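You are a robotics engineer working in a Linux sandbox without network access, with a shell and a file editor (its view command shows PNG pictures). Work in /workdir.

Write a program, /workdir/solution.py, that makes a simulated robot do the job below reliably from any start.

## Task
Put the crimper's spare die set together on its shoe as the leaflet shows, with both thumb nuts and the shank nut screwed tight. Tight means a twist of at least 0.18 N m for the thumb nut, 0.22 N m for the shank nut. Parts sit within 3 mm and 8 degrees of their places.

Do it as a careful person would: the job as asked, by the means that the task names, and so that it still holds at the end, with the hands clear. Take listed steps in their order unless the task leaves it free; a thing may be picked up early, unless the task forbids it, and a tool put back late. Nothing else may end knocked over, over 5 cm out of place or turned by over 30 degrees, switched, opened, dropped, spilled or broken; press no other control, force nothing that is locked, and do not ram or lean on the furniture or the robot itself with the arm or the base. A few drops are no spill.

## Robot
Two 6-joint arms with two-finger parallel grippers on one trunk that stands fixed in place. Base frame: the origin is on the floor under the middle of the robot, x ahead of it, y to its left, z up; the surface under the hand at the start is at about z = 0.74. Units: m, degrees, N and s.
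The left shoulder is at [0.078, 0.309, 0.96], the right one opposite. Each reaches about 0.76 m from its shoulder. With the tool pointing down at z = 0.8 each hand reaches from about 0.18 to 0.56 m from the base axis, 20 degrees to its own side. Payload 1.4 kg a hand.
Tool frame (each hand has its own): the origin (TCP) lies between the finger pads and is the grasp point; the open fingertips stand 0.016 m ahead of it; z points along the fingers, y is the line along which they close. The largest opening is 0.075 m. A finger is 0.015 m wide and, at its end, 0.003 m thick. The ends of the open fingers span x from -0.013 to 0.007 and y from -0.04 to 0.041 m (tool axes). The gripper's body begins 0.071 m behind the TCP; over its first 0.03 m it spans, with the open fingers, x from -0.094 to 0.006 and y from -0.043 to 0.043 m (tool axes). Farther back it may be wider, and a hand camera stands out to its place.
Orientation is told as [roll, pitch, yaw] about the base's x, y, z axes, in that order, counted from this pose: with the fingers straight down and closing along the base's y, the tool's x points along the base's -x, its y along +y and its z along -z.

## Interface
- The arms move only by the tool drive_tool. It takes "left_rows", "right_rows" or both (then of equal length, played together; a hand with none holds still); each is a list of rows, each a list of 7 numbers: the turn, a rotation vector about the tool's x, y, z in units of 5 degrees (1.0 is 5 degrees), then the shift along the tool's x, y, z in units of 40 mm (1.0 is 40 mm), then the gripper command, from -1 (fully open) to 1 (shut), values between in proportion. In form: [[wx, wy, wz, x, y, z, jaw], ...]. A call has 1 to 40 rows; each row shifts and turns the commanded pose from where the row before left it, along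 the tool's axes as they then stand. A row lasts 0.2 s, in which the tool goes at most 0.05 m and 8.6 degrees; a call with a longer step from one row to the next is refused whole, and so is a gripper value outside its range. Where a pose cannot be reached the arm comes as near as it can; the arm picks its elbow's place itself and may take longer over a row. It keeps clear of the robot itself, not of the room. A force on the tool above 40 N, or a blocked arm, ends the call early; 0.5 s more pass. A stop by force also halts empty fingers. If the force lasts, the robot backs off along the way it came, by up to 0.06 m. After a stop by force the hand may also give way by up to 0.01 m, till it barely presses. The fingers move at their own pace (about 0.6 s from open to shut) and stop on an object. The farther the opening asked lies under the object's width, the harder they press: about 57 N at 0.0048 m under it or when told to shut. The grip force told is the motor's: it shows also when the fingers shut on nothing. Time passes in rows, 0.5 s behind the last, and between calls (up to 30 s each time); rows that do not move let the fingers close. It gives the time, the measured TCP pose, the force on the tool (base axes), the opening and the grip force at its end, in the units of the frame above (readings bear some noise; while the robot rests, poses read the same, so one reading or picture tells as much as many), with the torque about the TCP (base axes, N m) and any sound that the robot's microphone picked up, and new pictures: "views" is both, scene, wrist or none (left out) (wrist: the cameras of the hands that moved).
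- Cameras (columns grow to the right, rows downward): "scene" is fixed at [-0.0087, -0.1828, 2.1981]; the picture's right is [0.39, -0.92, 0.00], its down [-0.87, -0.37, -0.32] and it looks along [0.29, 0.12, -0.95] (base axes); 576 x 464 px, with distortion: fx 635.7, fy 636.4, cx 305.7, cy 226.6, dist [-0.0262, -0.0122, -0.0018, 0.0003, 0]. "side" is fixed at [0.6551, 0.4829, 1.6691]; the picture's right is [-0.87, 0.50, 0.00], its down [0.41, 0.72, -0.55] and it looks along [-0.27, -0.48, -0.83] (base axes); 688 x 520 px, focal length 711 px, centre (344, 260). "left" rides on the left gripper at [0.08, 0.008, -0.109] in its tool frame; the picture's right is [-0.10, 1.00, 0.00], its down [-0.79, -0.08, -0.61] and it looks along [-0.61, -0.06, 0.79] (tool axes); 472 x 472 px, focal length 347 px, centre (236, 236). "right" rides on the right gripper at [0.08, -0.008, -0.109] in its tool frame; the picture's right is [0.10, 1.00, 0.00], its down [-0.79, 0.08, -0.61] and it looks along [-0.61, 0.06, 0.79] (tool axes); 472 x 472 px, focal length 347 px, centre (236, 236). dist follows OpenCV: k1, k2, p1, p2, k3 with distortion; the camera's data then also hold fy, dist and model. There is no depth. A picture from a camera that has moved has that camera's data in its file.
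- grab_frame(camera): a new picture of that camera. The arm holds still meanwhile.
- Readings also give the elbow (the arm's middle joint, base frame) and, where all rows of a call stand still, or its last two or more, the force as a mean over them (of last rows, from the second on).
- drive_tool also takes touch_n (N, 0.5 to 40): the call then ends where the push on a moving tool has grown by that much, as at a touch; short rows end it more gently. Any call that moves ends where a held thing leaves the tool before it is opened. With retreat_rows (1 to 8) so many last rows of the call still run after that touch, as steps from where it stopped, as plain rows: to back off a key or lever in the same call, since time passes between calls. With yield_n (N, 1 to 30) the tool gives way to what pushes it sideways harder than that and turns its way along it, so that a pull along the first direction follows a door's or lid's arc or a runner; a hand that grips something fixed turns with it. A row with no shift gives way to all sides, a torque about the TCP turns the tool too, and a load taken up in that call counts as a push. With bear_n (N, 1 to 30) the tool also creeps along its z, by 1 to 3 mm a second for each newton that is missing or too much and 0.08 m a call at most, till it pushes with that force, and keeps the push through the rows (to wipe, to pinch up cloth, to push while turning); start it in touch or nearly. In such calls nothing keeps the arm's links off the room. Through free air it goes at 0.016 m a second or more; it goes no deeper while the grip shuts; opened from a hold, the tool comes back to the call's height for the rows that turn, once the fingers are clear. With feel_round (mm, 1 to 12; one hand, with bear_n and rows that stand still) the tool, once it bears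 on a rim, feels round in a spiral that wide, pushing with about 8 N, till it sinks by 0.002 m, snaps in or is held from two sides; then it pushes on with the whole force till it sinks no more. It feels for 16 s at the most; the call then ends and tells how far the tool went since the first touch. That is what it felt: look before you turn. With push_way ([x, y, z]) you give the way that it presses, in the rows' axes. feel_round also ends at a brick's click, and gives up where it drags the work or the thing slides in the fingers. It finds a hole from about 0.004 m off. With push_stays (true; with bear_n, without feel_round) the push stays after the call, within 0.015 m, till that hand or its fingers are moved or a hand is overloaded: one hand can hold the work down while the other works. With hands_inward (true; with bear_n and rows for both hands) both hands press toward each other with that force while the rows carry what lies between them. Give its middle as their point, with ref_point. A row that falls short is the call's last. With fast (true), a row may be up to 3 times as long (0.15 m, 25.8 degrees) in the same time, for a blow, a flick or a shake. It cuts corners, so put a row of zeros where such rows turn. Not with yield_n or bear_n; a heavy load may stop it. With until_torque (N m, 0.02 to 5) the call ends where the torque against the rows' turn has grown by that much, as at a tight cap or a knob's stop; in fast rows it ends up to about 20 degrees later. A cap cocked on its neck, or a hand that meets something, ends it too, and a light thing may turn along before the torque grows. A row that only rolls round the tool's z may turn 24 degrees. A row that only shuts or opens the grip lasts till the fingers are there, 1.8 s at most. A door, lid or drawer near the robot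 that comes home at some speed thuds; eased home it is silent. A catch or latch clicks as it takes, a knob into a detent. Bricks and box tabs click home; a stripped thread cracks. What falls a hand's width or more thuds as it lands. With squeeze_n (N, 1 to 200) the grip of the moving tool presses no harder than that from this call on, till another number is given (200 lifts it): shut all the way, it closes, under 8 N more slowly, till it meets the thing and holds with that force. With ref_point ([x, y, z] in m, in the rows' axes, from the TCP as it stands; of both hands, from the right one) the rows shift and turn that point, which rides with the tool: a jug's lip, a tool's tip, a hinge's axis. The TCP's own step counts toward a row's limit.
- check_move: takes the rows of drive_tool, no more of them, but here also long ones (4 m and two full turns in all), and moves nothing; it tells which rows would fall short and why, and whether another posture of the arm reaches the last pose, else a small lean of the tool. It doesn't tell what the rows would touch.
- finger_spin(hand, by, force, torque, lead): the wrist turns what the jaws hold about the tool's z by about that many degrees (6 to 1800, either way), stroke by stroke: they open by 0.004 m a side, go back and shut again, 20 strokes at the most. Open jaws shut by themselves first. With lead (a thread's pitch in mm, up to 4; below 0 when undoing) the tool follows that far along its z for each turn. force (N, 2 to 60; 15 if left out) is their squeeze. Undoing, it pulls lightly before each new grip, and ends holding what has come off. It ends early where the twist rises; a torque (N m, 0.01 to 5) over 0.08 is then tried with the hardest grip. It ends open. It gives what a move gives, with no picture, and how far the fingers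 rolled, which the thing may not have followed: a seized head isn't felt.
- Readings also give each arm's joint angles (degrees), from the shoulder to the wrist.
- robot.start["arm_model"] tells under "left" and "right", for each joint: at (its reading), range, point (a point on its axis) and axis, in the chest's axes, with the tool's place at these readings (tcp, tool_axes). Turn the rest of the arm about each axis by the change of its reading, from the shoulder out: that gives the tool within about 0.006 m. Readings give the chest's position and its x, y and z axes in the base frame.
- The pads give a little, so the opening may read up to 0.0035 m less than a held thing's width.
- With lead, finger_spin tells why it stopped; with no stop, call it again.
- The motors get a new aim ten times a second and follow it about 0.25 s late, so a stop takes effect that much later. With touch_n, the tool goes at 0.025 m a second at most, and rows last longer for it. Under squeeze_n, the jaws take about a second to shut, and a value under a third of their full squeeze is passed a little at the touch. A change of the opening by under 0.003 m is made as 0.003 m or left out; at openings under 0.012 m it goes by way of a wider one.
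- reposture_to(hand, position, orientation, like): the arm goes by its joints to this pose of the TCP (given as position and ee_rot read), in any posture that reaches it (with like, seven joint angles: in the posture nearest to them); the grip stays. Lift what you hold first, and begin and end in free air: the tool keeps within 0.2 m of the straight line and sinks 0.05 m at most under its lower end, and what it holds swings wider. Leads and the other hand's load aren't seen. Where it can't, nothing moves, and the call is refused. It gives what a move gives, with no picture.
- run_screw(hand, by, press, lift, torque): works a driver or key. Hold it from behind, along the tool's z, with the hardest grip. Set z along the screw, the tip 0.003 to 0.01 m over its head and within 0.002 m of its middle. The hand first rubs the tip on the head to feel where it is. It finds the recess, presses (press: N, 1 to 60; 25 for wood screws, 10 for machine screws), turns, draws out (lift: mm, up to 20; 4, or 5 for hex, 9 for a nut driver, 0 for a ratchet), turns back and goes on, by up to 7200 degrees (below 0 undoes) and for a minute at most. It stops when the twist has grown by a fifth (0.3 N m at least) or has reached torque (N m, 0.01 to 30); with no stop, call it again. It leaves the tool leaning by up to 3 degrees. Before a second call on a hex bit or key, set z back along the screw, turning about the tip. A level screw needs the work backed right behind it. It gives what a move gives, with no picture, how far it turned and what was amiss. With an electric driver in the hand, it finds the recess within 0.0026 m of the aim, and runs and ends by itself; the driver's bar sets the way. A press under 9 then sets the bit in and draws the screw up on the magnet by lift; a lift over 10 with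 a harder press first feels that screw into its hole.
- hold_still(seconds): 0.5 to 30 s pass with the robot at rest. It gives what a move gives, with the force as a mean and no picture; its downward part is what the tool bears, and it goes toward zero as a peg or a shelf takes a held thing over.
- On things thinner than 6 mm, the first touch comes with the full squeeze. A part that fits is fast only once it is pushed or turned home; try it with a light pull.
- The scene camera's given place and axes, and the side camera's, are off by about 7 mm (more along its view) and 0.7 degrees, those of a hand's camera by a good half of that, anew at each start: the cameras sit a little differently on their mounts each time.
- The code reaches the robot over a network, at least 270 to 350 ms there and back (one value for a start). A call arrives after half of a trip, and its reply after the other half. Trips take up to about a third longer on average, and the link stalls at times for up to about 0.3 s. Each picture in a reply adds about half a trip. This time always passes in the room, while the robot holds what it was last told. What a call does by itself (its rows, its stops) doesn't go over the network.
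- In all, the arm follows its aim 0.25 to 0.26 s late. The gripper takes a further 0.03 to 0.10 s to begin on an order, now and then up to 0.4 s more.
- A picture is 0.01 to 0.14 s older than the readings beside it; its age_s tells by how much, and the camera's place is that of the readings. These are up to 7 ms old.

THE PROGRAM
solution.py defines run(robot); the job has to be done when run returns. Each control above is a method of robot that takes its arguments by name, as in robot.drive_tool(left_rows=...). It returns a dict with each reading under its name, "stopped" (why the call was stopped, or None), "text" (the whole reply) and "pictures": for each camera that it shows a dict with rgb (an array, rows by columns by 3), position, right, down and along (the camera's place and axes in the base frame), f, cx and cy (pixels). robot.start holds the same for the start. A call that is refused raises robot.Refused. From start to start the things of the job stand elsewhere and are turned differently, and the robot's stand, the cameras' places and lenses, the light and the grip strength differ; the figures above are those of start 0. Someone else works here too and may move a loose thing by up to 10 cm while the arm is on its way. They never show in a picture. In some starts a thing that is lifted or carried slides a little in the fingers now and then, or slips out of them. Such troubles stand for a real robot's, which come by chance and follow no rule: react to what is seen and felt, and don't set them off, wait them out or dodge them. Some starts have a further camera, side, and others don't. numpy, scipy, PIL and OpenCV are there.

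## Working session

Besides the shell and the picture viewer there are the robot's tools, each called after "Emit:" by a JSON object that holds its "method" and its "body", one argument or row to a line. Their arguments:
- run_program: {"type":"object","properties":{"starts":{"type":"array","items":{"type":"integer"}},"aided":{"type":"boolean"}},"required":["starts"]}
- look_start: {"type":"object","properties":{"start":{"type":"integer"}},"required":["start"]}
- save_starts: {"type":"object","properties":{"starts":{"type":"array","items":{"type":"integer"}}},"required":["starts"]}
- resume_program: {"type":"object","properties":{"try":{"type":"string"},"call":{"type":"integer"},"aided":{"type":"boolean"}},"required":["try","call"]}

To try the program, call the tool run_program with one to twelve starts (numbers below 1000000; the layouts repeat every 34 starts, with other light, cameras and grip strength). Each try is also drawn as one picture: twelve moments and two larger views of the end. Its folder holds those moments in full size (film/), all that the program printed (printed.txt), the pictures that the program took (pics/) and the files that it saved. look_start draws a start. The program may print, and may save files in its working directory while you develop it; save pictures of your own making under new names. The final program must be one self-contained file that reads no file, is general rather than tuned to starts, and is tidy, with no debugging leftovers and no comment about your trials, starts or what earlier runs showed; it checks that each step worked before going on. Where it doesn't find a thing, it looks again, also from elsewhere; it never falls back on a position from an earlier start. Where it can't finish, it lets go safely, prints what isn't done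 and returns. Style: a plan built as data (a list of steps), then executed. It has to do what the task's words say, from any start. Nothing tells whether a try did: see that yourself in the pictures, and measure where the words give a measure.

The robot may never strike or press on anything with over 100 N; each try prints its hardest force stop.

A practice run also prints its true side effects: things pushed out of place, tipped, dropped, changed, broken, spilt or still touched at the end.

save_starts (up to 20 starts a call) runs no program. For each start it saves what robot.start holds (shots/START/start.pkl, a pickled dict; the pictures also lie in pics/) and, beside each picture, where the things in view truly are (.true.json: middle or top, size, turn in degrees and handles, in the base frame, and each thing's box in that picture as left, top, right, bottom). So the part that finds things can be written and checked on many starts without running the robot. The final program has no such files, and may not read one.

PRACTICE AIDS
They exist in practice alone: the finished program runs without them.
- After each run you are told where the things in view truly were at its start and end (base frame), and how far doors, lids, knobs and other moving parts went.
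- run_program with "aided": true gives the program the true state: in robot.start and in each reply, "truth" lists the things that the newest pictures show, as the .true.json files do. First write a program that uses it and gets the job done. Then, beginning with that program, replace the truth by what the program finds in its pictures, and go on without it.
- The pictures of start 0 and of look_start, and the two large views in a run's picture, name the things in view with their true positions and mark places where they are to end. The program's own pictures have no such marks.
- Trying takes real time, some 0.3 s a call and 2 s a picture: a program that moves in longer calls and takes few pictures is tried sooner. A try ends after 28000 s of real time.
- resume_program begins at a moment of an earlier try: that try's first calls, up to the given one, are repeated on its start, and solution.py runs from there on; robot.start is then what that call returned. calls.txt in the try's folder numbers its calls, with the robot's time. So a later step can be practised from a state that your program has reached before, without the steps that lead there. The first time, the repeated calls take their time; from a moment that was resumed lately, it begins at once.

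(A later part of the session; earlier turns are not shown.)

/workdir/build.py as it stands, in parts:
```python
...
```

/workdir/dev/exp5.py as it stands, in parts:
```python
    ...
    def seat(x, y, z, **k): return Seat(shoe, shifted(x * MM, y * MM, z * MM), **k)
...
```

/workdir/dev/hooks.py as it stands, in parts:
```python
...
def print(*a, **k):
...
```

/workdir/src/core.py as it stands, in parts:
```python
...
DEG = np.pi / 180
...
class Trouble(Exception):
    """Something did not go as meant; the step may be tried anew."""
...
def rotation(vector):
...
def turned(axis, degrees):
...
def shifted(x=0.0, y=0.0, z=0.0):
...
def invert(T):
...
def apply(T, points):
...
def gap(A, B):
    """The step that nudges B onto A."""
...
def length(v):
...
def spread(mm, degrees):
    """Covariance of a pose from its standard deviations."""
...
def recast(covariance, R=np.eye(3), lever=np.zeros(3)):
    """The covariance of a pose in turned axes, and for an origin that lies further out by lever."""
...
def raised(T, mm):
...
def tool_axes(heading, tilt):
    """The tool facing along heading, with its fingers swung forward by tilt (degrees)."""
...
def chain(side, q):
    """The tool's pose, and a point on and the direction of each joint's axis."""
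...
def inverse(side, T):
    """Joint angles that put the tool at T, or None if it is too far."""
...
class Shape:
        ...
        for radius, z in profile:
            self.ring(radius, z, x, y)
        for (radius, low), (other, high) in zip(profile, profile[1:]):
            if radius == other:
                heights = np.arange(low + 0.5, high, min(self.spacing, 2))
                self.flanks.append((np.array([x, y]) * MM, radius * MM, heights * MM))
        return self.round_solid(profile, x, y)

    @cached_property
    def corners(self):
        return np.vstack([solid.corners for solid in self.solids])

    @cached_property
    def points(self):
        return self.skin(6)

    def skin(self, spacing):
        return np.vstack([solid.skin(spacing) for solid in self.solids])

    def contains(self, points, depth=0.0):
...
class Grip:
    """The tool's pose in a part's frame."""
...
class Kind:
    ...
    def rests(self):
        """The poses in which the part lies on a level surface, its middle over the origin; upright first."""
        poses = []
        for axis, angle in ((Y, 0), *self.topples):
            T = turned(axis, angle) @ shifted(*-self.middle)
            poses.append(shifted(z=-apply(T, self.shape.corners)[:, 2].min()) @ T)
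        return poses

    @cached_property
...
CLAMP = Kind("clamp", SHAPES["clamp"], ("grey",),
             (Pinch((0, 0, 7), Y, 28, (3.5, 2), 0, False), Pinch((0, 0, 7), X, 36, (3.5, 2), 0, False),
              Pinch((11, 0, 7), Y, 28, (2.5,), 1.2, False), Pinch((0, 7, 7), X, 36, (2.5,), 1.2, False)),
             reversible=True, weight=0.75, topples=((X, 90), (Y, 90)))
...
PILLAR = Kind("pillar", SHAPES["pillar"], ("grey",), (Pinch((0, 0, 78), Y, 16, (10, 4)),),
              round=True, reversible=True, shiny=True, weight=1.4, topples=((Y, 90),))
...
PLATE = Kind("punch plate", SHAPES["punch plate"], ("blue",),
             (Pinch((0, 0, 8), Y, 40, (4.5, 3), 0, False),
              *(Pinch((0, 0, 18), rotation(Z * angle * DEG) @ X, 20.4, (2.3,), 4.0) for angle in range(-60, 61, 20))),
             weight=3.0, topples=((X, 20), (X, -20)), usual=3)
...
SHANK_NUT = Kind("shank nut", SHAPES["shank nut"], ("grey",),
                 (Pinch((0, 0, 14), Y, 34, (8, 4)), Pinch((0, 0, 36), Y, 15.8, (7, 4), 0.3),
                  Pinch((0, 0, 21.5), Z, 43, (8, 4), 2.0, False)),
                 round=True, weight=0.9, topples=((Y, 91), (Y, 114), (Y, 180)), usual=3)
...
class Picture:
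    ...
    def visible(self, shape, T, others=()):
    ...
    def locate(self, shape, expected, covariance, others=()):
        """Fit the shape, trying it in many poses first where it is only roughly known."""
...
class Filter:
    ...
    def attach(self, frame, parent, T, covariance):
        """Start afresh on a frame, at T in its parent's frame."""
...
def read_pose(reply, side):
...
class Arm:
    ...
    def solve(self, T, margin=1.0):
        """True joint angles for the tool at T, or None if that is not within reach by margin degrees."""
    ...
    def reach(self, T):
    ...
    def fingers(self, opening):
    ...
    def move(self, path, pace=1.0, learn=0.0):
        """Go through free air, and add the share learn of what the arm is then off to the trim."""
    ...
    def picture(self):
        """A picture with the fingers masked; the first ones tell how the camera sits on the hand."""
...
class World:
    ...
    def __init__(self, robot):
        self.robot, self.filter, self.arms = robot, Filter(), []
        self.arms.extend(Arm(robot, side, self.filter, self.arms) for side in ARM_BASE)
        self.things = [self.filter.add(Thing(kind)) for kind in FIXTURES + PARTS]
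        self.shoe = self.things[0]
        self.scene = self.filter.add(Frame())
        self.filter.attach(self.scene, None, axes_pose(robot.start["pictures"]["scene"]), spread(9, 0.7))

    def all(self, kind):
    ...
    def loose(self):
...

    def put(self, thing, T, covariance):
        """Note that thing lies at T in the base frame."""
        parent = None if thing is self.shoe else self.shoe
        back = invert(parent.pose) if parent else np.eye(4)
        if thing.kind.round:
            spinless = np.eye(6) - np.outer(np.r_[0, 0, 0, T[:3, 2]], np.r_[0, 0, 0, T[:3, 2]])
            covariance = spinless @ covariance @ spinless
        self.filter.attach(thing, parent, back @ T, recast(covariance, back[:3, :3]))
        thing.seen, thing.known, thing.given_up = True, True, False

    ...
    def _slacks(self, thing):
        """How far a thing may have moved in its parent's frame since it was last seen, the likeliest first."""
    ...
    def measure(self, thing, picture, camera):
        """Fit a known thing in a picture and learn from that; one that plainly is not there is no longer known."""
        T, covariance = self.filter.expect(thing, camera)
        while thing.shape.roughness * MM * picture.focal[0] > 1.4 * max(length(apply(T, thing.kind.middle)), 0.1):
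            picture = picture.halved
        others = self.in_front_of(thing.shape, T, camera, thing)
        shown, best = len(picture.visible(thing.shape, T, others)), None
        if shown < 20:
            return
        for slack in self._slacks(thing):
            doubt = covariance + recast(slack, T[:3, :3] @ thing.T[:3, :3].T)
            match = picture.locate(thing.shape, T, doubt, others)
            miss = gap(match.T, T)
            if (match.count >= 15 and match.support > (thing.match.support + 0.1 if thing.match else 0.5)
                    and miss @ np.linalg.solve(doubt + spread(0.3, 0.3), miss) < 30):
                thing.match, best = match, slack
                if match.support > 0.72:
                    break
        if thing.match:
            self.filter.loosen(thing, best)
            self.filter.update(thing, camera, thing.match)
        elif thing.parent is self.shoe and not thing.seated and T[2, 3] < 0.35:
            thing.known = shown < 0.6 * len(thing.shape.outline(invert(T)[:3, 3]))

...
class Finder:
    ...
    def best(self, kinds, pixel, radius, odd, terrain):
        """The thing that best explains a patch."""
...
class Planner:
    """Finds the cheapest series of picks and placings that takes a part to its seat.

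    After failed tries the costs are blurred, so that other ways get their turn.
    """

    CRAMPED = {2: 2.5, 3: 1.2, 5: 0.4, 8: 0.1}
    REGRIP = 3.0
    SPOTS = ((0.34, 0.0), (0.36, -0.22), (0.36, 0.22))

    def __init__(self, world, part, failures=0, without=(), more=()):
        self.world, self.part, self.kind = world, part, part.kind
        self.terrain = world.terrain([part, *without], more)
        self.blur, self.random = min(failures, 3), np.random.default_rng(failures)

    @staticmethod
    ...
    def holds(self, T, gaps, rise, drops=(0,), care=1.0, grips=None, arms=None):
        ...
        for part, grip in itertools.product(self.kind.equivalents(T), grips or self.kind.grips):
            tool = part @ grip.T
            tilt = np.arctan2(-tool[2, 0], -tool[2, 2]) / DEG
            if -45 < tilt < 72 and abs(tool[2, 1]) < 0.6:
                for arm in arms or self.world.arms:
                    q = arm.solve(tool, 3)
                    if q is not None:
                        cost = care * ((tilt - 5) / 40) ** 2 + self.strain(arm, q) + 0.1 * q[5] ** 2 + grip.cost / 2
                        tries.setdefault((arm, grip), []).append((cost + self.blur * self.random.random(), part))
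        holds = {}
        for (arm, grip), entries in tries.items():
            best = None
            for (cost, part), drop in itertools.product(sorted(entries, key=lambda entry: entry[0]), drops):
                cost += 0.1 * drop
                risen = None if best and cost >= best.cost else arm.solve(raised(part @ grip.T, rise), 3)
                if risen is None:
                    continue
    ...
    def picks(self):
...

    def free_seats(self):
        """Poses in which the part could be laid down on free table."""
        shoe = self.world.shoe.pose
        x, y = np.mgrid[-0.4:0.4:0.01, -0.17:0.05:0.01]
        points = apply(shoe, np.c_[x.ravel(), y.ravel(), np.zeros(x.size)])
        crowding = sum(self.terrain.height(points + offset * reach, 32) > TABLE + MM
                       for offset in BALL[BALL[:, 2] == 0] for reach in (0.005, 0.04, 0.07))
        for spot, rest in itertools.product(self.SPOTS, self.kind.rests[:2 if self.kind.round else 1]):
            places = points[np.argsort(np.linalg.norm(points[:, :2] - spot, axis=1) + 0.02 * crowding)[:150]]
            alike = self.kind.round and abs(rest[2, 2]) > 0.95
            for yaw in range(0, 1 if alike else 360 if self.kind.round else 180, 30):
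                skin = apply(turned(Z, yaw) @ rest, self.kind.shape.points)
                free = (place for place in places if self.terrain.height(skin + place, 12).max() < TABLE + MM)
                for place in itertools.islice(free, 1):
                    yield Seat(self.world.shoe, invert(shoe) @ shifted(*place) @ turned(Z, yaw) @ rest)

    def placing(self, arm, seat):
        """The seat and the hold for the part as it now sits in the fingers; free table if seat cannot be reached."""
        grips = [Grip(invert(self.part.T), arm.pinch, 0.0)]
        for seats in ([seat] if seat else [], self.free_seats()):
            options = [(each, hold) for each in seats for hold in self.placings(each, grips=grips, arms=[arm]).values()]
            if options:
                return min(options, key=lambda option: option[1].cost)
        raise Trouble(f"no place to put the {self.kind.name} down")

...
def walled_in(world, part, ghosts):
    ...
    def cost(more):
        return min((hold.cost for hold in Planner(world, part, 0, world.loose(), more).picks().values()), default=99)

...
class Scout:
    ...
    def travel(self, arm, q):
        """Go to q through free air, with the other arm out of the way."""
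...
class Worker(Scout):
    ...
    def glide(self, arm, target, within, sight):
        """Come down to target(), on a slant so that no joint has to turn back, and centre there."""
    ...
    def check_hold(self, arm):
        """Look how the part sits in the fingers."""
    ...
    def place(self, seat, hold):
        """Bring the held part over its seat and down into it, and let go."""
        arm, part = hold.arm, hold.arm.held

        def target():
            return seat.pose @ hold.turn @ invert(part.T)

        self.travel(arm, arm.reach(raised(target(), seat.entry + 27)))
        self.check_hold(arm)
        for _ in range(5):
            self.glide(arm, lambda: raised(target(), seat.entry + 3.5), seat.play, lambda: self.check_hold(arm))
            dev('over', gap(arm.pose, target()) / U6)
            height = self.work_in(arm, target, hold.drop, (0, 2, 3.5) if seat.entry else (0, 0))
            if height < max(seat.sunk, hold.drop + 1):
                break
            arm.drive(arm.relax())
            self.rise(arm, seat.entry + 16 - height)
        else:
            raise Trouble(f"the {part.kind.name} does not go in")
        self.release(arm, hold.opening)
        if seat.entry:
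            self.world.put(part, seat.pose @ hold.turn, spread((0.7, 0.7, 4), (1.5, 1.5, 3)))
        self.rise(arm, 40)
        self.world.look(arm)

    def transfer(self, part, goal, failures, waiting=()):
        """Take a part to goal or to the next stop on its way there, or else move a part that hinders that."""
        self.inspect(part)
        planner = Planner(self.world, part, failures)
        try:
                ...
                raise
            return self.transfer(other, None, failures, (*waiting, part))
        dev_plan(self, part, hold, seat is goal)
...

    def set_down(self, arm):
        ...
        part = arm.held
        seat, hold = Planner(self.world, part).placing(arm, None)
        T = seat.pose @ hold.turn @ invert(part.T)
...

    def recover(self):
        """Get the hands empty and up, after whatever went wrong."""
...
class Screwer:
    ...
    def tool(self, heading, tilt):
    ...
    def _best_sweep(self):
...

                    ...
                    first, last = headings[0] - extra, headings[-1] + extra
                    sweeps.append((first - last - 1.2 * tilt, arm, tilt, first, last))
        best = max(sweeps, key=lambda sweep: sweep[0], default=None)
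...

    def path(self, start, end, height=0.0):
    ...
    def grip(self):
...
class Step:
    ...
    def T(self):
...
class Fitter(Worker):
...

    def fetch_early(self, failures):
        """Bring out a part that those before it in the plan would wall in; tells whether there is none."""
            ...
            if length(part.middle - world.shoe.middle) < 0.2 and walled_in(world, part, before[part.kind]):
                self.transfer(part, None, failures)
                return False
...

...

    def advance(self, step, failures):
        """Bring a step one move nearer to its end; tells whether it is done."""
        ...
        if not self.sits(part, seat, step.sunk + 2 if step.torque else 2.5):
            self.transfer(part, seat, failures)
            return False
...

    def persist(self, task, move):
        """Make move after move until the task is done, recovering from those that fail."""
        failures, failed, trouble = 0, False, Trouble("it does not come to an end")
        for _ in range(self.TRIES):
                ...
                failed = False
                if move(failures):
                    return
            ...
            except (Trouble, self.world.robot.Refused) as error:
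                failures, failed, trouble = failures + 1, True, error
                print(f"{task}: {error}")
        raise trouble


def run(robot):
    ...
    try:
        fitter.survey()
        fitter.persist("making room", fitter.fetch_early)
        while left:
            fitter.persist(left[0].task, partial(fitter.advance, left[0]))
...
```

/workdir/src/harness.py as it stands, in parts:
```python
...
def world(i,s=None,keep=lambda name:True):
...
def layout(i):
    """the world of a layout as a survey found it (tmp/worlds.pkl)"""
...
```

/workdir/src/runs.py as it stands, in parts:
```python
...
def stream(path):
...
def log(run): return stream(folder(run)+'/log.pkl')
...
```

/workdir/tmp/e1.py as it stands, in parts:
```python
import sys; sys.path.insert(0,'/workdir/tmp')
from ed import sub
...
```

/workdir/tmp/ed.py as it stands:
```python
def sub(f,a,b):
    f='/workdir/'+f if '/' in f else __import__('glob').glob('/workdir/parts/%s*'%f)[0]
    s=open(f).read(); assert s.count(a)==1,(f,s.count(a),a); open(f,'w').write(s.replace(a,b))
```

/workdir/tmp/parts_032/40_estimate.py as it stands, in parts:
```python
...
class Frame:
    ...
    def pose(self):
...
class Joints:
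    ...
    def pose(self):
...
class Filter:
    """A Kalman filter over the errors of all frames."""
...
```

```bash
cd /workdir && python tmp/lg.py 032_26 100 215 500; echo ------; python tmp/lg.py 032_8 800 1000 600; echo -----; python tmp/lg.py 032_17 120 170 600
```

```text
[104] done: die block in its pocket
sits 134.3 -24.3 44.8; 
[107] t=264 PICK clamp left direct tilt 20 cost 3.0 opening 46.0; 
[120] place direct cost 1.4 drop 8 width 27.4 slid [-0.5 -0. 0.1 -0. 0.3 -0.1]; over [-1. 0.2 19. 0.6 0.3 -0.1]; in 0 15.0; in 0 5.1; sits 0.4 -0.2 1.1; 
[136] done: clamp on the left stud
sits 327.6 -24.5 35.4; 
[139] clamp on the right stud: no way to take the clamp to its place
[143] FOUND clamp 0.65/0.65 at [0.698, -0.194, 0.744] tilt 0 sits 327.8 -24.7 37.0; 
[145] t=340 PICK clamp right direct tilt 55 cost 7.2 opening 46.0; 
[153] clamp on the right stud: the right arm does not reach
sits 327.0 -26.2 34.9; 
[158] clamp on the right stud: no way to take the clamp to its place
[162] FOUND clamp 0.64/0.64 at [0.697, -0.195, 0.744] tilt 0 sits 328.1 -24.7 37.0; 
[164] t=399 PICK clamp right direct tilt 50 cost 11.6 opening 46.0; 
[181] place direct cost 6.0 drop 8 width 27.4 slid [1.1 0.2 -2.9 0. 7. 0.7]; over [0.4 0.1 23.5 0.1 -0.5 0.1]; in 0 16.4; in 0 15.4; in 2 1.7; sits 0.8 -0.3 1.1; 
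[194] done: clamp on the right stud
sits 363.6 -33.2 0.1; 
[199] t=472 PICK thumb nut left direct tilt 25 cost 0.8 opening 42.6; 
[213] place direct cost 1.2 drop 4.5 width 23.6 slid [0.8 -0.1 -0.7 0.5 0.2 -0.2]; over [0.8 -0.4 9.3 0.5 -0.4 0. ]; in 0 5.3; sits 0.1 6.0 0.3; 
SCREW left tilt 10 sweep 65.0 -95.0; 
z 6.0 take [-0.3 0.7 0.5]; end -81.9 23.9 [-0.5 -1. -0.2] 3.0; end -94.9 23.9 [-1.4 -0.7 -0.7] 4.8; 
z 6.0 take [-0.1 0.4 0.9]; end -81.6 24.3 [-0.3 -1.5 -0.5] 4.4; end -94.9 24.3 [-0.8 -1.4 -0.7] 5.7; 
z 5.1 take [0.4 0.2 -0.2]; end -81.9 23.9 [-0. -1.4 -1.2] 4.0; end -94.7 23.9 [-0.5 -1.4 -1.3] 8.3; 
z 5.1 take [0.6 0.2 -0.4]; end -81.9 23.9 [-0.6 -0.5 -2.4] 2.8; end -94.9 23.9 [-1.3 -0.5 -2.9] 7.5; 
z 4.3 take [-1.9 1.3 -0.2]; end -81.9 24.3 [-0.4 -1. -1.8] 6.4; end -94.9 24.3 [-0.9 -0.7 -1.9] 6.9; 
z 4.3 take [0.3 0.7 -0. ]; end -81.6 23.9 [0. -1.7 0.4] 6.3; end -95.0 23.6 [-0.3 -1.6 -0. ] 2.3; 
z 3.4 take [-0.1 0.9 -0.9]; end -81.6 23.9 [-0.6 -1.5 -1.4] 3.9; end -94.7 23.9 [-1.3 -1.4 -1.5] 4.3; 
z 3.4 take [-0.5 0.1 0.1]; end -81.8 24.3 [-0.6 -0.6 -0.4] 2.5; end -94.9 24.3 [-0.7 -0.7 -0.5] -0.2; 
z 2.4 take [1.4 -0.7 -0.2]; end -81.6 23.9 [-0.3 -0.4 -1.9] 6.8; end -94.7 23.9 [-0.5 -0.2 -2. ] 3.9; 
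z 2.4 take [-0.8 1.1 -0.4]; end -81.8 23.9 [-0.3 -1.4 -2.2] -4.4; end -94.9 23.9 [-0.7 -1.2 -2.1] 2.2; 
z 1.6 take [1. -0.4 0.3]; end -81.7 24.3 [-0.5 -1.2 -0.8] 7.7; end -94.9 24.3 [-1.2 -1. -1. ] 5.0; 
z 1.6 take [0.2 0.6 -0. ]; end -81.7 23.9 [-0.1 -1.4 -0.4] 1.1; end -94.6 23.9 [-0.7 -1. -0.5] 7.9; 
z 0.7 take [-2.6 1.7 -0.8]; end -82.0 23.9 [-0.1 -1.8 -1.6] -1.9; end -95.1 23.9 [-0.7 -1.5 -1.7] -6.6; 
z 0.7 take [-0.6 1.4 -0.9]; end -80.4 24.3 [-0.7 0.7 -1.9] 20.3; 
z 0.0 take [-0. 1.3 -0.3] w12 w9 w10 w22 w31 w41 w45; sits 0.2 -0.1 0.1; 
------
[802] done: punch through the boss
sits 83.2 -62.8 92.2; 
[805] t=1762 PICK shank nut left via tilt 18 cost 0.4 opening 33.8; 
[820] place via cost 0.7 drop 0 width 15.0 slid [1.4 0.2 -2.5 0.9 0.3 0. ]; over [-1.1 0.3 2.8 -0.1 0.2 0.1]; in 0 -0.2; sits 175.5 -63.6 92.0; 
[834] t=1833 PICK shank nut left direct tilt -37 cost 1.5 opening 52.0; 
 !! call 837 drive_tool {'left hand out of reach, approached as far as the arm can': "row 1 (row 1: the arm would meet the robot's body; short by 0.004 m and 0.0 degrees)"}
[837] shank nut tight on the boss: the left arm stopped: out of reach
sits 174.9 -62.7 92.3; 
[843] t=1877 PICK shank nut left direct tilt -37 cost 1.6 opening 52.0; 
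 !! call 846 drive_tool {'left hand out of reach, approached as far as the arm can': "row 1 (row 1: the arm would meet the robot's body; short by 0.005 m and 0.0 degrees)"}
[846] shank nut tight on the boss: the left arm stopped: out of reach
sits 174.8 -62.6 92.3; 
[852] t=1922 PICK shank nut left direct tilt -37 cost 1.6 opening 52.0; 
[864] place direct cost 3.9 drop 6 width 32.7 slid [1.9 0.1 -0.1 -0.4 0.3 0.4]; over [0.4 0.1 19.1 -0.2 -0.5 0.1]; in 0 9.0; in 0 6.4; sits 0.3 5.2 0.4; 
SCREW right tilt 0 sweep 110.0 -50.0; 
z 5.2 take [0.5 -2. -0.5]; end -36.4 33.3 [-1.7 1.9 -2.3] 2.1; end -49.7 33.3 [-1.6 2.4 -2.4] 4.9; 
z 5.2 take [-0.9 -0.5 1. ]; end -36.6 33.0 [-1.6 0.2 -0.9] 3.0; end -49.4 33.0 [-1.1 0.8 -0.8] 2.1; 
z 4.5 take [-1.8 -0.1 0.2]; end -36.3 33.6 [-0.7 -0.3 -1.7] 5.2; end -49.7 33.6 [-0.8 -0.1 -1.8] 6.1; 
z 4.5 take [-0.5 -0.1 -0.4]; end -36.5 33.3 [-0.7 0.3 -1.9] -0.0; end -49.5 33.3 [-1.1 0.8 -2.1] 7.0; 
z 3.2 take [0.2 0.1 0.7]; end -36.7 32.7 [-0.3 0.8 -1. ] 4.0; end -49.4 32.7 [-0.1 1.2 -1.1] 2.1; 
z 3.2 take [-1. -1. -1.1]; end -36.6 33.6 [-0.9 0.2 -2.2] 3.0; end -49.3 33.6 [-0.4 0.4 -2.2] 3.0; 
z 1.7 take [-1.2 -0. -0.8];  T28 end -27.9 33.6 [-0.4 -0.3 -2.4] 6.0; 
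z 1.0 take [-0.5 -0.1 -0.6] w21 w17 w17 w23 w30 w28 w29 w38 w41 w44 w48 w48 w57 w60; sits 0.3 1.2 0.6; 
[952] done: shank nut tight on the boss

-----
[122] done: clamp on the left stud
sits 369.3 -23.9 78.2; 
[125] t=278 PICK clamp right direct tilt 40 cost 2.4 opening 46.0; 
[137] place direct cost 2.5 drop 8 width 27.3 slid [-1.2 -0. 1.1 -0. -0.5 0.3]; over [-0.8 -0.4 21.1 0.2 0.4 -0.1]; in 0 13.2; in 0 4.4; sits 0.4 -0.4 0.9; 
[152] done: clamp on the right stud
sits 203.6 -33.6 0.2; 
[155] t=327 PICK thumb nut left direct tilt 5 cost 0.4 opening 42.6; 
[169] place direct cost 0.6 drop 4.5 width 23.4 slid [0. -0.1 0.2 0.3 0.6 0.2]; over [-0.8 0.2 9.7 0.2 0.1 0.1]; in 0 4.9; sits 0.5 5.3 0.4; 
SCREW left tilt 0 sweep 50.0 -110.0; 
z 6.0 take [0.9 0.8 0.4]; end -96.8 24.2 [-0.9 -3.2 -0.7] 5.0; end -109.9 24.2 [-1.2 -3. -0.6] 6.3; 
z 6.0 take [1.8 -1.2 -1.1]; end -96.8 23.8 [-1. -2.2 -0.7] 4.2; end -109.3 23.8 [-0.6 -1.3 -0.9] 6.9; 
z 5.2 take [-2.6 -2.1 -0.1]; end -97.0 24.2 [-0.3 0.4 -0.6] -3.0; end -109.9 24.2 [-0. 0.1 -0.6] -1.0; 
z 5.2 take [-0.5 -0.3 -0.2]; end -96.5 24.2 [-0.9 -1.3 0.3] 5.0; end -110.2 24.2 [-0.9 -1. -0.1] 4.0; 
z 4.3 take [1.7 -3.1 -0.7]; 
z 4.1 take [1.7 -1.1 -0.7]; end -96.7 23.8 [-0.7 -1. -0.8] 3.0; end -110.0 23.8 [-0.5 -0.9 -0.9] 4.0; 
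z 4.1 take [-1.1 0.9 -0.1]; end -96.7 24.2 [-0.8 -1.8 0.3] 0.9; end -109.7 24.2 [-0.9 -1.9 0.1] 2.9; 
z 3.3 take [-0.1 0.5 0.2]; end -96.8 24.2 [-0.6 -1.9 0.9] 2.0; end -109.6 24.2 [-0.8 -1.9 0.6] 6.0; 
z 3.3 take [-1.1 0.7 0.4]; end -96.8 23.8 [-0.8 -1.5 0.5] 6.0; end -109.5 23.8 [-0.7 -1.2 0.5] 5.0; 
z 2.4 take [0.2 1.1 1. ]; end -96.8 23.8 [-0.6 -2.4 0.7] 1.0; end -109.8 23.8 [-0.9 -2.6 0.4] 0.9; 
z 2.4 take [0.8 0.5 -1. ]; end -96.5 24.2 [-0.7 -2.7 -0.5] 3.9; end -109.8 24.2 [-1. -2.6 -0.4] 2.2; 
z 1.3 take [0. 1.3 -0.1]; end -96.7 23.8 [-0.7 -2.5 -0.5] 7.3; end -110.0 23.8 [-0.8 -2.8 -0.4] 4.8; 
z 1.3 take [-0.4 0.7 -1.1]; end -96.9 23.8 [-0.4 -1.8 -0.7] -1.0; end -109.9 23.8 [-1. -2.1 -0.6] 4.0; 
z 0.5 take [0.4 1. 0.7]; end -96.7 24.2 [-0.9 -3.2 1.9] -0.9; end -110.0 24.2 [-1.1 -2.8 1.9] 5.1; 
z 0.5 take [-0.8 1.8 0.4]; end -94.7 24.2 [-0.7 -0.1 0. ] 23.9; 
z -0.2 take [-3.1 1.3 -0.6] w22 w26 w24 w21 w15 w6 w12 w21 w34 w33 w42 w43; sits 0.3 -0.3 0.0; 
```

```bash
cd /workdir && python tmp/lg.py 032_30 440 620 420 '\[\d+\] (FOUND|weak|extra)'; echo ...;  python tmp/lg.py 032_30 830 1000 420 '\[\d+\] (FOUND|weak|extra)'
```

```text
 !! call 558 drive_tool stopped in row 27 (right hand): the held thing left the tool{}
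end -8.8 0.0 [-14.2 3.6 5.3] 4.9; 
[558] thumb nut tight on the right stud: the fingers have come off the thumb nut
sits 0.2 0.6 0.0; 
SCREW right tilt 30 sweep 90.0 -30.0; 
z 0.1 take [0.8 1.9 1.1]; end -15.1 24.3 [-1.8 1.7 -1.3] 16.0; 
z 0.1 take [-1.5 2.3 -0.9] w12 w17 w36 w42 w39; sits 0.0 0.1 0.3; 
[584] done: thumb nut tight on the right stud
sits 370.1 -11.3 0.8; 
[589] t=1465 PICK stop pin left direct tilt 31 cost 1.1 opening 32.0; 
[602] place direct cost 2.1 drop 0 width 12.2 slid [1. -0.1 -0.8 0.3 1. 0. ]; over [0.2 -0.1 15.1 -0.1 -0. -0.2]; in 0 5.8; in 0 -0.5; sits 0.4 0.1 0.3; 
[616] done: stop pin in the front hole
sits 141.1 4.1 0.1; 
[619] t=1509 PICK pillar left direct tilt 25 cost 0.2 opening 34.0; 
...
 !! call 918 drive_tool stopped in row 22 (left hand): the held thing left the tool{}
end -51.4 0.0 [-11.8 15.8 -10.4] -1.0; 
[918] shank nut tight on the boss: the fingers have come off the shank nut
sits 0.3 1.2 0.3; 
SCREW left tilt 50 sweep 30.0 -90.0; 
z 0.1 take [2.5 -1.2 -0. ]; end -76.1 32.6 [-4.2 6.1 -1.8] 19.6; 
z 1.0 take [-0.9 -0.5 -1. ] w27 w45 w64 w61; sits 0.6 0.9 0.4; 
[943] done: shank nut tight on the boss
```

```bash
cd /workdir && cat parts/55_terrain.py parts/75_routes.py; cat > tmp/b1.py <<'EOF'
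import sys; sys.path.insert(0,'/workdir/src')
from runs import *
np.set_printoptions(linewidth=220, suppress=True, precision=3)
for d in sorted(glob.glob('/workdir/runs/0*_start*')):
    try: L=stream(d+'/log.pkl')
    except Exception: continue
    for n,c in enumerate(L):
        if len(c)<3 or not isinstance(c[2],dict): continue
        for k,v in c[2].items():
            if 'out of reach' in k and 'body' in str(v):
                side=k.split()[0]; T=read_pose(c[2],side); q=inverse(side,T)
                print(d[-12:],n,side,str(v)[:110],'\n   q',np.degrees(q).round(), 'tcp',T[:3,3],'pts',chain(side,q)[1][2:5].tolist().__repr__()[:0],chain(side,q)[1][2:5].ravel(),'cam',apply(T,np.array([.08,0,-.109])))
EOF
python tmp/b1.py
```

```text
# ------------------------------------------------------------------ obstacles

def hand_points():
    """Points on the hand, as three sets: one finger at no opening, the rest of the hand, and a unit ball."""
    outside = [(-7, 3, 16), (7, 3, 16), (-14, 4, 8), (7, 4, 8), (-29, 6, -10), (7, 7, -10),
               (-50, 10, -32), (8, 16, -32), (-94, 14, -57), (9, 34, -57)]
    tip, root = ([(x, y, z) for x, thick, z in corners for y in (0, thick)] for corners in (outside[:6], outside[4:]))
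    camera = [(x, y, z) for x, z in ((89, -100), (102, -121), (84, -136), (66, -114)) for y in (-23, 23)]
    body = (Shape(1).block((-98, 12), (-46, 46), (-100, -55)).round_solid(((36, -200), (36, -100)), -44)
            .solid(camera).block((-20, 70), (-12, 12), (-135, -113)))
    ball = np.array([p for p in itertools.product((-1, 0, 1), repeat=3) if any(p)], float)
    return (np.vstack([Solid(tip).skin(4), Solid(root).skin(9)]), body.skin(16),
            ball / np.linalg.norm(ball, axis=1, keepdims=True))


FINGERTIP = 16
FINGER, HAND_BODY, BALL = hand_points()


def hand_at(opening):
    finger = FINGER + Y * opening / 2
    return np.vstack([finger, finger * (1, -1, 1), HAND_BODY])


class Terrain:
    """The height of everything on the table, mapped again with each of several margins around it."""

    CORNER, CELLS = np.array([0.0, -0.85]), (1050, 1700)
    MARGINS = (2, 3, 5, 8, 12, 20, 32)
    DECK_EDGE, DECK_TOP = 0.15, 0.9

    def __init__(self, things):
        heights = np.full(self.CELLS, TABLE, np.float32)
        heights[:int(self.DECK_EDGE / MM)] = self.DECK_TOP
        for thing in things:
            for solid in thing.shape.solids:
                self._draw(heights, solid, thing.pose)
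        self.maps = []
        for grown in range(1, self.MARGINS[-1] + 1):
            brush = cv2.getStructuringElement(cv2.MORPH_CROSS if grown % 2 else cv2.MORPH_RECT, (3, 3))
            heights = cv2.dilate(heights, brush)
            if grown in self.MARGINS:
                self.maps.append(heights)

    def _draw(self, heights, solid, T):
        cells = np.round((apply(T, solid.corners)[:, :2] - self.CORNER) / MM).astype(np.int32)
        low, high = np.maximum(cells.min(axis=0), 0), np.minimum(cells.max(axis=0) + 1, self.CELLS)
        if (high <= low).any():
            return
        mask = np.zeros(high - low, np.uint8)
        cv2.fillConvexPoly(mask, cv2.convexHull(np.ascontiguousarray((cells - low)[:, ::-1], np.int32)), 1)
        x, y = (np.mgrid[low[0]:high[0], low[1]:high[1]].T * MM + self.CORNER).T
        top = np.full(x.shape, apply(T, solid.corners)[:, 2].max())
        for a, b, c, d in solid.planes @ invert(T):
            if c > 0.3:
                top = np.minimum(top, -(a * x + b * y + d) / c)
        window = heights[low[0]:high[0], low[1]:high[1]]
        window[:] = np.maximum(window, top * mask)

    def _cells(self, points):
        return tuple(np.clip(np.round((points[:, :2] - self.CORNER) / MM), 0, np.array(self.CELLS) - 1).astype(int).T)

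    def height(self, points, margin):
        """The highest ground within margin mm of each point."""
        return self.maps[self.MARGINS.index(margin)][self._cells(points)]

    def clearance(self, points):
        """The widest margin (mm) that all these points keep."""
        rows, columns = self._cells(points)
        z = points[:, 2]
        for margin, heights in zip(self.MARGINS[::-1], self.maps[::-1]):
            near = z < heights[rows, columns] + margin * MM
            if not near.any():
                return margin
            rows, columns, z = rows[near], columns[near], z[near]
        return 0

    def room(self, side, q, points, floor=0.0):
        """The clearance of an arm at q whose hand, with its load, is made of points and is to stay above floor."""
        T, joints, _ = chain(side, q)
        if (points @ T[2, :3]).min() + T[2, 3] < floor:
            return 0
        centres = [joints[4], joints[3], 0.7 * joints[3] + 0.3 * joints[2], 0.4 * joints[3] + 0.6 * joints[2]]
        return self.clearance(np.vstack([apply(T, points)] + [centre + 0.045 * BALL for centre in centres]))


# ------------------------------------------------------------------ getting about

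def load_points(arm):
    """The hand as it is now, with what it holds."""
    points = hand_at(max(arm.opening, arm.width))
    return np.vstack([points, apply(arm.held.T, arm.held.shape.points)]) if arm.held else points


def route(arm, terrain, goal, margin, floor):
    """Joint angles that lead the arm to goal: straight up out of the things, across, and straight down."""
    points = load_points(arm)

    def room(q):
        return terrain.room(arm.side, q, points, floor)

    def climb(q):
        steps, start = [q], forward(arm.side, q)
        while room(steps[-1]) < margin and len(steps) < 10:
            higher = arm.solve(raised(start, 15 * len(steps)))
            if higher is None:
                break
            steps.append(higher)
        return steps

    def least_room(a, b):
        return min(room(q) for q in np.linspace(a, b, int(max(abs(b - a)) / (2 * DEG)) + 2))

    up, down = climb(arm.wanted), climb(goal)[::-1]
    a, b = up[-1], down[0]
    needed = min(margin * 0.6, room(a), room(b))
    detours = np.random.default_rng(0).normal(size=(150, 6)) * (12, 15, 15, 15, 0, 0) * DEG
    vias = [a + share * (b - a) + detour - np.array([0, 8, 0, 0, 0, 0]) * DEG
            for share, detour in zip(itertools.cycle((0.2, 0.5, 0.8)), detours)]
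    vias = [via for via in vias if arm.solve(forward(arm.side, via)) is not None]
    if least_room(a, b) >= needed:
        return up[1:] + down
    for via in sorted(vias, key=lambda via: length((via - a)[:4]) + length((via - b)[:4])):
        if room(via) >= needed and least_room(a, via) >= needed and least_room(via, b) >= needed:
            return up[1:] + [via] + down
    raise Trouble(f"no free way for the {arm.side} arm")


def viewpoint(terrain, target, arms, distances, margin, floor, avoid):
    """An arm and its joint angles from which its camera sees target well, unlike from the poses in avoid."""
    sight = np.array([-np.sin(19 * DEG), 0, np.cos(19 * DEG)])
    options = []
    for arm in arms:
        outward = np.arctan2(*(target - ARM_BASE[arm.side])[1::-1]) / DEG
        for turn, tilt, distance in itertools.product(range(-90, 91, 30), range(-15, 46, 10), distances):
            R = tool_axes(outward + turn, tilt)
            T = pose(R, target - R @ (arm.camera.T[:3, 3] + distance * sight))
            q = arm.solve(T, 3)
            if q is not None:
                alike = sum(max(0.0, 1 - length(gap(T, U)[3:]) / (50 * DEG)) for U in avoid)
                cost = (tilt / 35) ** 2 + (turn / 90) ** 2 + 12 * distance + 0.3 * length(q - arm.wanted) + 4 * alike
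                options.append((cost, arm, q, apply(T, arm.camera.T[:3, 3])))
    points = hand_at(Arm.OPEN)
    for _, arm, q, eye in sorted(options, key=lambda option: option[0]):
        line = np.linspace(target, eye, 60)
        line = line[np.linalg.norm(line - target, axis=1) > 0.035]
        if terrain.room(arm.side, q, points, floor) >= margin and terrain.clearance(line) >= 3:
            return arm, q
    raise Trouble("no place to look from")
s/017_start0 305 left row 1 (row 1: the arm would meet the robot's body; short by 0.003 m and 1.0 degrees) 
   q [-64.  26. 123. -12.   2.  -8.] tcp [ 0.254 -0.099  0.809] pts  [ 0.12   0.176  1.196  0.198  0.018  1.016  0.22  -0.027  0.961] cam [0.183 0.013 0.836]
s/032_start8 837 left row 1 (row 1: the arm would meet the robot's body; short by 0.004 m and 0.0 degrees) 
   q [-70.  59.  69.  77.  28.  44.] tcp [ 0.279 -0.003  0.819] pts  [ 0.143  0.068  1.096  0.221 -0.148  0.992  0.21  -0.119  0.925] cam [ 0.278 -0.004  0.954]
s/032_start8 846 left row 1 (row 1: the arm would meet the robot's body; short by 0.005 m and 0.0 degrees) 
   q [-70.  58.  69.  77.  28.  44.] tcp [ 0.28  -0.002  0.821] pts  [ 0.143  0.069  1.098  0.22  -0.147  0.995  0.21  -0.118  0.928] cam [ 0.278 -0.003  0.957]
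```

```bash
cd /workdir && cat > tmp/e2.py <<'EOF'
import sys; sys.path.insert(0,'/workdir/tmp')
from ed import sub
# 1. fits that hide most of the outline do not count in full
sub('60', '''        shown, best = len(picture.visible(thing.shape, T, others)), None
        if shown < 20:
            return
        for slack in self._slacks(thing):
            doubt = covariance + recast(slack, T[:3, :3] @ thing.T[:3, :3].T)
            match = picture.locate(thing.shape, T, doubt, others)
            miss = gap(match.T, T)
            if (match.count >= 15 and match.support > (thing.match.support + 0.1 if thing.match else 0.5)
                    and miss @ np.linalg.solve(doubt + spread(0.3, 0.3), miss) < 30):
                thing.match, best = match, slack
                if match.support > 0.72:
                    break
''', '''        shown, best = len(picture.visible(thing.shape, T, others)), None
        if shown < 20:
            return
        needed = 0.42 if any(arm.held is thing for arm in self.arms) else 0.5
        for slack in self._slacks(thing):
            doubt = covariance + recast(slack, T[:3, :3] @ thing.T[:3, :3].T)
            match = picture.locate(thing.shape, T, doubt, others)
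            miss, worth = gap(match.T, T), match.support * min(1.0, 1.1 * match.count / shown)
            if worth > needed and miss @ np.linalg.solve(doubt + spread(0.3, 0.3), miss) < 30:
                thing.match, best, needed = match, slack, worth + 0.1
                if worth > 0.72:
                    break
            needed = max(needed, 0.5)
''')
# 4. mishaps
sub('60', '''        self.robot, self.filter, self.arms = robot, Filter(), []
''', '''        self.robot, self.filter, self.arms, self.mishaps = robot, Filter(), [], []
''')
sub('60', '''    def put(self, thing, T, covariance):''', '''    def misgiving(self, arm, T):
        """What it costs to bring the tool near to a pose in which something has gone wrong for this arm."""
        return sum(3 * np.exp(-np.sum(((T - U) / (0.8, 0.8, 0.8, 0.1)) ** 2)) for other, U in self.mishaps if other is arm)

    def put(self, thing, T, covariance):''')
sub('70', '''    """Finds the cheapest series of picks and placings that takes a part to its seat.

    After failed tries the costs are blurred, so that other ways get their turn.
    """
''', '''    """Finds the cheapest series of picks and placings that takes a part to its seat."""
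''')
sub('70', "part, failures=0, without=(), more=()):", "part, without=(), more=()):")
sub('70', "        self.blur, self.random = min(failures, 3), np.random.default_rng(failures)\n", "")
sub('70', "append((cost + self.blur * self.random.random(), part))", "append((cost + self.world.misgiving(arm, tool), part))")
sub('70', "Planner(world, part, 0, world.loose(), more)", "Planner(world, part, world.loose(), more)")
sub('80', "def transfer(self, part, goal, failures, waiting=()):", "def transfer(self, part, goal, waiting=()):")
sub('80', "Planner(self.world, part, failures)", "Planner(self.world, part)")
sub('80', "self.transfer(other, None, failures, (*waiting, part))", "self.transfer(other, None, (*waiting, part))")
sub('90', "def fetch_early(self, failures):", "def fetch_early(self):")
sub('90', "self.transfer(part, None, failures)", "self.transfer(part, None)")
sub('90', "def advance(self, step, failures):", "def advance(self, step):")
sub('90', "self.transfer(part, seat, failures)", "self.transfer(part, seat)")
sub('90', '''        failures, failed, trouble = 0, False, Trouble("it does not come to an end")''', '''        failed, trouble = False, Trouble("it does not come to an end")''')
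sub('90', "if move(failures):", "if move():")
sub('90', '''                failures, failed, trouble = failures + 1, True, error
''', '''                failed, trouble = True, error
                self.world.mishaps += [(arm, arm.pose) for arm in self.busy]
''')
sub('90', '''        fitter.persist("making room", fitter.fetch_early)
''', '''        with suppress(Trouble, robot.Refused):
            fitter.persist("making room", fitter.fetch_early)
        fitter.recover()
''')
sub('85', '''                    sweeps.append((first - last - 1.2 * tilt, arm, tilt, first, last))''',
'''                    doubt = max(self.world.misgiving(arm, self.tool(heading, tilt)) for heading in headings)
                    sweeps.append((first - last - 1.2 * tilt - 5 * doubt, arm, tilt, first, last))''')
# 3. last resort for putting a part down
sub('25', '''        poses = []
        for axis, angle in ((Y, 0), *self.topples):
            T = turned(axis, angle) @ shifted(*-self.middle)
            poses.append(shifted(z=-apply(T, self.shape.corners)[:, 2].min()) @ T)
        return poses
''', '''        return [self.grounded(rotation(axis * angle * DEG)) for axis, angle in ((Y, 0), *self.topples)]
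''')
sub('25', '''    @cached_property
    def rests(self):
        """The poses in which the part lies on a level surface, its middle over the origin; upright first."""
''', '''    def grounded(self, R):
        """The pose in which the part, turned by R, touches a level surface with its middle over the origin."""
        T = pose(R) @ shifted(*-self.middle)
        return shifted(z=-apply(T, self.shape.corners)[:, 2].min()) @ T

    @cached_property
    def rests(self):
        """The poses in which the part lies on a level surface; upright first."""
''')
sub('70', '''    def free_seats(self):
        """Poses in which the part could be laid down on free table."""
''', '''    def free_seats(self, rests=()):
        """Poses in which the part could be laid down on free table, in one of rests or else as it lies best."""
''')
sub('70', "itertools.product(self.SPOTS, self.kind.rests[:2 if self.kind.round else 1]):", "itertools.product(self.SPOTS, rests or self.kind.rests[:2 if self.kind.round else 1]):")
sub('70', '''        """The seat and the hold for the part as it now sits in the fingers; free table if seat cannot be reached."""
        grips = [Grip(invert(self.part.T), arm.pinch, 0.0)]
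        for seats in ([seat] if seat else [], self.free_seats()):
''', '''        """The seat and the hold for the part as it now sits in the fingers.

        If seat cannot be reached, that is free table, where the part comes down askew if there is no other way.
        """
        grips = [Grip(invert(self.part.T), arm.pinch, 0.0)]
        askew = [self.kind.grounded(tool_axes(-75, tilt) @ self.part.T[:3, :3]) for tilt in (10, 35)]
        for seats in ([seat] if seat else [], self.free_seats(), self.free_seats(askew)):
''')
# 2. a part that has turned in the fingers is taken anew
sub('80', '''        arm, part = hold.arm, hold.arm.held

        def target():
            return seat.pose @ hold.turn @ invert(part.T)

        self.travel(arm, arm.reach(raised(target(), seat.entry + 27)))
        self.check_hold(arm)
        for _ in range(5):
            self.glide(arm, lambda: raised(target(), seat.entry + 3.5), seat.play, lambda: self.check_hold(arm))
''', '''        arm, part = hold.arm, hold.arm.held
        planned = part.T[:3, 2]

        def target():
            return seat.pose @ hold.turn @ invert(part.T)

        def sight():
            self.check_hold(arm)
            if length(part.T[:3, 2] - planned) > 12 * DEG:
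                raise Trouble(f"the {part.kind.name} has turned in the fingers")

        self.travel(arm, arm.reach(raised(target(), seat.entry + 27)))
        sight()
        for _ in range(4):
            self.glide(arm, lambda: raised(target(), seat.entry + 3.5), seat.play, sight)
''')
EOF
python tmp/e2.py && python build.py dev/hooks.py; grep -n "failures" parts/*.py tmp/p1.py dev/*.py; cat tmp/p1.py; cat parts/40_estimate.py
```

```text
"""kinematic dry run of the whole plan with the real Fitter logic; args: layouts [v] [fetch]"""
import sys,re; sys.path.insert(0,'/workdir/src')
from harness import *
import multiprocessing as mp
V='v' in sys.argv
def tilt(T): return np.arctan2(-T[2,0],-T[2,2])/DEG
def one(i):
    cv2.setNumThreads(1)
    f,w=layout(i); t0=time.process_time(); S=dict(txt='',bad=False); out=[]
    core.dev_plan=lambda *a:None; w.robot.Refused=KeyError
    f.search=f.recover=lambda *a:None; f.inspect=lambda p:None
    def pick(part,hold):
        S['txt']+=' [%s%s %s %.0f/%.1f'%(part.kind.name[:7],' w%.0f'%hold.grip.pinch.width if len(part.kind.pinches)>1 else '',hold.arm.side[0],tilt(part.pose@hold.turn@hold.grip.T),hold.cost); S['bad']|=hold.cost>6
        w.filter.attach(part,hold.arm.joints,invert(hold.grip.T),spread(.3,.1)); hold.arm.held=part; hold.arm.pinch=hold.grip.pinch
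    def place(seat,hold):
        part=hold.arm.held; hold.arm.held=None
        S['txt']+='>%s%.0f/%.1f]'%('' if seat.entry else 'T',tilt(seat.pose@hold.turn@hold.grip.T),hold.cost); S['bad']|=hold.cost>6 or (not seat.entry and part.kind not in (SHANK_NUT,))
        w.put(part,seat.pose@hold.turn,spread(.3,.1))
    f.pick,f.place=pick,place
    def tighten(s,t): S['txt']+=' screw %s t%d %d'%(s.arm.side[0],s.tilt,s.first-s.last); S['bad']|=s.first-s.last<70
    Screwer.tighten=tighten
    def pr(*a): S['txt']+=' !!'+str(a[0]); S['bad']=True
    core.print=pr
    for name,move in [('fetch',f.fetch_early)]+[(s.part.name,partial(f.advance,s)) for s in PLAN if 'fetch' not in sys.argv]:
        S.update(txt='',bad=False)
        try: f.persist('',move)
        except Trouble as e: S['txt']+=' FAILED'; S['bad']=True; out.append('   %s:%s'%(name,S['txt'][:300])); break
        if S['bad'] or V or name=='fetch' and S['txt']: out.append('   %s:%s'%(name,S['txt']))
    return '%d shoe %s cpu %.0f\n'%(i,w.shoe.pose[:2,3].round(3).tolist(),time.process_time()-t0)+'\n'.join(out)
if __name__=='__main__':
    for r in mp.Pool(2).imap(one,[int(a) for a in sys.argv[1:] if a.isdigit()] or range(34)): print(r.rstrip(),flush=True)


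# ------------------------------------------------------------------ the filter

STATES = 180


class Frame:
    """A pose relative to a parent, whose error is six of the filter's states."""

    size = 6

    def __init__(self):
        self.parent, self.T, self.states = None, np.eye(4), None

    def placed(self):
        """The pose in the base frame, and the twist that each state gives it."""
        above, J = self.parent.placed() if self.parent else (np.eye(4), np.zeros((6, STATES)))
        T, R = above @ self.T, above[:3, :3]
        J[:, self.states] = np.block([[R, skew(T[:3, 3]) @ R], [np.zeros((3, 3)), R]])
        return T, J

    @property
    def pose(self):
        return self.parent.pose @ self.T if self.parent else self.T

    def correct(self, step):
        self.T = nudge(self.T, step)


class Joints:
    """An arm's tool frame.  Each joint's reading is off by an offset, a slope, backlash and a drift."""

    size = 24
    MIDDLE = np.array([0, 30, 90, 50, 0, 0]) * DEG
    OFFSET = np.array([1.5, 1.8, 2.2, 2.8, 2.8, 2.8]) * DEG
    SLOPE = np.array([0.025, 0.02, 0.02, 0.025, 0.025, 0.006])
    BACKLASH = np.array([0.17, 0.02, 0.0, 0.02, 0.08, 0.1]) * DEG
    DRIFT = np.array([0.12, 0.18, 0.2, 0.3, 0.3, 0.3]) * DEG
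    DRIFT_TRAVEL = 60 * DEG
    PRIOR = np.diag(np.r_[OFFSET, SLOPE, np.full(6, 0.08 * DEG), DRIFT] ** 2)

    def __init__(self, side, reading):
        self.side, self.reading, self.heading, self.states = side, reading, np.zeros(6), None
        self.terms = np.array([np.zeros(6), np.zeros(6), self.BACKLASH, np.zeros(6)])

    def _weights(self, q, heading):
        drift = np.exp(-length(q - self.reading) / self.DRIFT_TRAVEL)
        return np.array([np.ones(6), q - self.MIDDLE, -heading, np.full(6, drift)])

    def true(self, reading, heading):
        """The true angles at this reading, with the joints last moved the ways of heading."""
        return reading + (self._weights(reading, heading) * self.terms).sum(axis=0)

    def reading_for(self, q, heading=np.zeros(6)):
        rough = q - self.terms[0] - self.terms[1] * (q - self.MIDDLE)
        return rough + q - self.true(rough, heading)

    @property
    def q(self):
        return self.true(self.reading, self.heading)

    @property
    def pose(self):
        return forward(self.side, self.q)

    def placed(self):
        T, points, axes = chain(self.side, self.q)
        J = np.zeros((6, STATES))
        J[:, self.states] = (np.tile(np.c_[np.cross(points, axes), axes].T, 4)
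                             * self._weights(self.reading, self.heading).ravel())
        return T, J

    def correct(self, step):
        self.terms += step.reshape(4, 6)


class Filter:
    """A Kalman filter over the errors of all frames."""

    def __init__(self):
        self.frames, self.P = [], np.zeros((STATES, STATES))

    def add(self, frame, covariance=0.0):
        first = sum(other.size for other in self.frames)
        frame.states = slice(first, first + frame.size)
        self.P[frame.states, frame.states] = covariance
        self.frames.append(frame)
        return frame

    def attach(self, frame, parent, T, covariance):
        """Start afresh on a frame, at T in its parent's frame."""
        frame.parent, frame.T = parent, T
        self.P[frame.states] = self.P[:, frame.states] = 0
        self.P[frame.states, frame.states] = covariance

    def loosen(self, frame, covariance):
        self.P[frame.states, frame.states] += covariance

    def moved(self, joints, reading):
        """Take a new reading of an arm; the farther it went, the less is known of its drift."""
        kept = np.exp(-length(reading - joints.reading) / joints.DRIFT_TRAVEL)
        drift = slice(joints.states.stop - 6, joints.states.stop)
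        joints.reading = reading
        joints.terms[3] *= kept
        self.P[drift] *= kept
        self.P[:, drift] *= kept
        self.P[drift, drift] += np.diag((1 - kept ** 2) * joints.DRIFT ** 2 + (0.04 * DEG) ** 2)

    @staticmethod
    def _relative(frame, viewer):
        (T, J), (V, K) = frame.placed(), viewer.placed()
        H = J - K
        H[:3] -= skew(T[:3, 3]) @ H[3:]
        return invert(V) @ T, twice(V[:3, :3].T) @ H

    def expect(self, frame, viewer):
        """Where frame should be as seen from viewer, and the covariance of that."""
        T, H = self._relative(frame, viewer)
        return T, H @ self.P @ H.T

    def update(self, frame, camera, match):
        total = np.zeros(STATES)
        for _ in range(3):
            T, H = self._relative(frame, camera)
            gain = self.P @ H.T @ np.linalg.inv(np.eye(6) + match.information @ H @ self.P @ H.T)
            step = gain @ (match.pull + match.information @ (gap(match.T, T) + H @ total)) - total
            total += step
            for each in self.frames:
                each.correct(step[each.states])
        self.P -= gain @ match.information @ H @ self.P
        self.P = (self.P + self.P.T) / 2
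```

```bash
cd /workdir && cat > tmp/e3.py <<'EOF'
import sys; sys.path.insert(0,'/workdir/tmp')
from ed import sub
sub('90', '''            fitter.persist("making room", fitter.fetch_early)
        fitter.recover()
''', '''            fitter.persist("making room", fitter.fetch_early)
''')
sub('90', '''    TRIES = 12
''', '''    TRIES = 12
    upset = False
''')
sub('90', '''        failed, trouble = False, Trouble("it does not come to an end")''', '''        trouble = Trouble("it does not come to an end")''')
sub('90', '''                if failed:
                    self.recover()
                failed = False
''', '''                if self.upset:
                    self.recover()
                    self.upset = False
''')
sub('90', "failed, trouble = True, error", "self.upset, trouble = True, error")
EOF
python tmp/e3.py && python build.py dev/hooks.py; cat > tmp/p5.py <<'EOF'
import sys; sys.path.insert(0,'/workdir/src')
from harness import *
f,w=layout(3); arm=w.arms[1]
for kind in (CLAMP,PILLAR,SHANK_NUT,PLATE):
    part=w.all(kind)[0]; P=Planner(w,part); h=min(P.picks().values(),key=lambda h:h.cost); arm=h.arm
    for ang in (0,30,-40,70):
        T=turned(Y,ang)@invert(h.grip.T); old=(part.parent,part.T)
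        w.filter.attach(part,arm.joints,T,spread(.3,.1)); arm.held=part; arm.pinch=h.grip.pinch
        t=time.time()
        try:
            seat,hold=P.placing(arm,None); tool=seat.pose@hold.turn@invert(part.T)
            print(kind.name,ang,'part tilt %.0f'%np.degrees(np.arccos(seat.pose[2,2])),'tool tilt %.0f'%(np.arctan2(-tool[2,0],-tool[2,2])/DEG),'cost %.1f'%hold.cost,'%.1fs'%(time.time()-t))
        except Trouble as e: print(kind.name,ang,e)
        arm.held=None; w.filter.attach(part,*old,spread(.3,.1))
EOF
python tmp/p5.py
```

```text
clamp 0 part tilt 0 tool tilt 0 cost 0.4 0.0s
clamp 30 part tilt 0 tool tilt 30 cost 1.6 0.0s
clamp -40 part tilt 50 tool tilt 10 cost 0.0 0.0s
clamp 70 part tilt 60 tool tilt 10 cost 0.4 0.0s
pillar 0 part tilt 0 tool tilt 25 cost 0.3 0.0s
pillar 30 part tilt 0 tool tilt 55 cost 1.6 0.1s
pillar -40 part tilt 0 tool tilt -15 cost 0.3 0.0s
pillar 70 part tilt 60 tool tilt 35 cost 0.6 0.1s
shank nut 0 part tilt 91 tool tilt 4 cost 0.0 0.0s
shank nut 30 part tilt 91 tool tilt 34 cost 0.6 0.0s
shank nut -40 part tilt 91 tool tilt -36 cost 1.2 0.0s
shank nut 70 part tilt 155 tool tilt 10 cost 0.0 0.1s
punch plate 0 part tilt 0 tool tilt 30 cost 0.4 0.0s
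punch plate 30 part tilt 0 tool tilt 60 cost 3.1 0.0s
punch plate -40 part tilt 0 tool tilt -10 cost 0.2 0.0s
punch plate 70 part tilt 90 tool tilt 10 cost 0.4 0.1s
```

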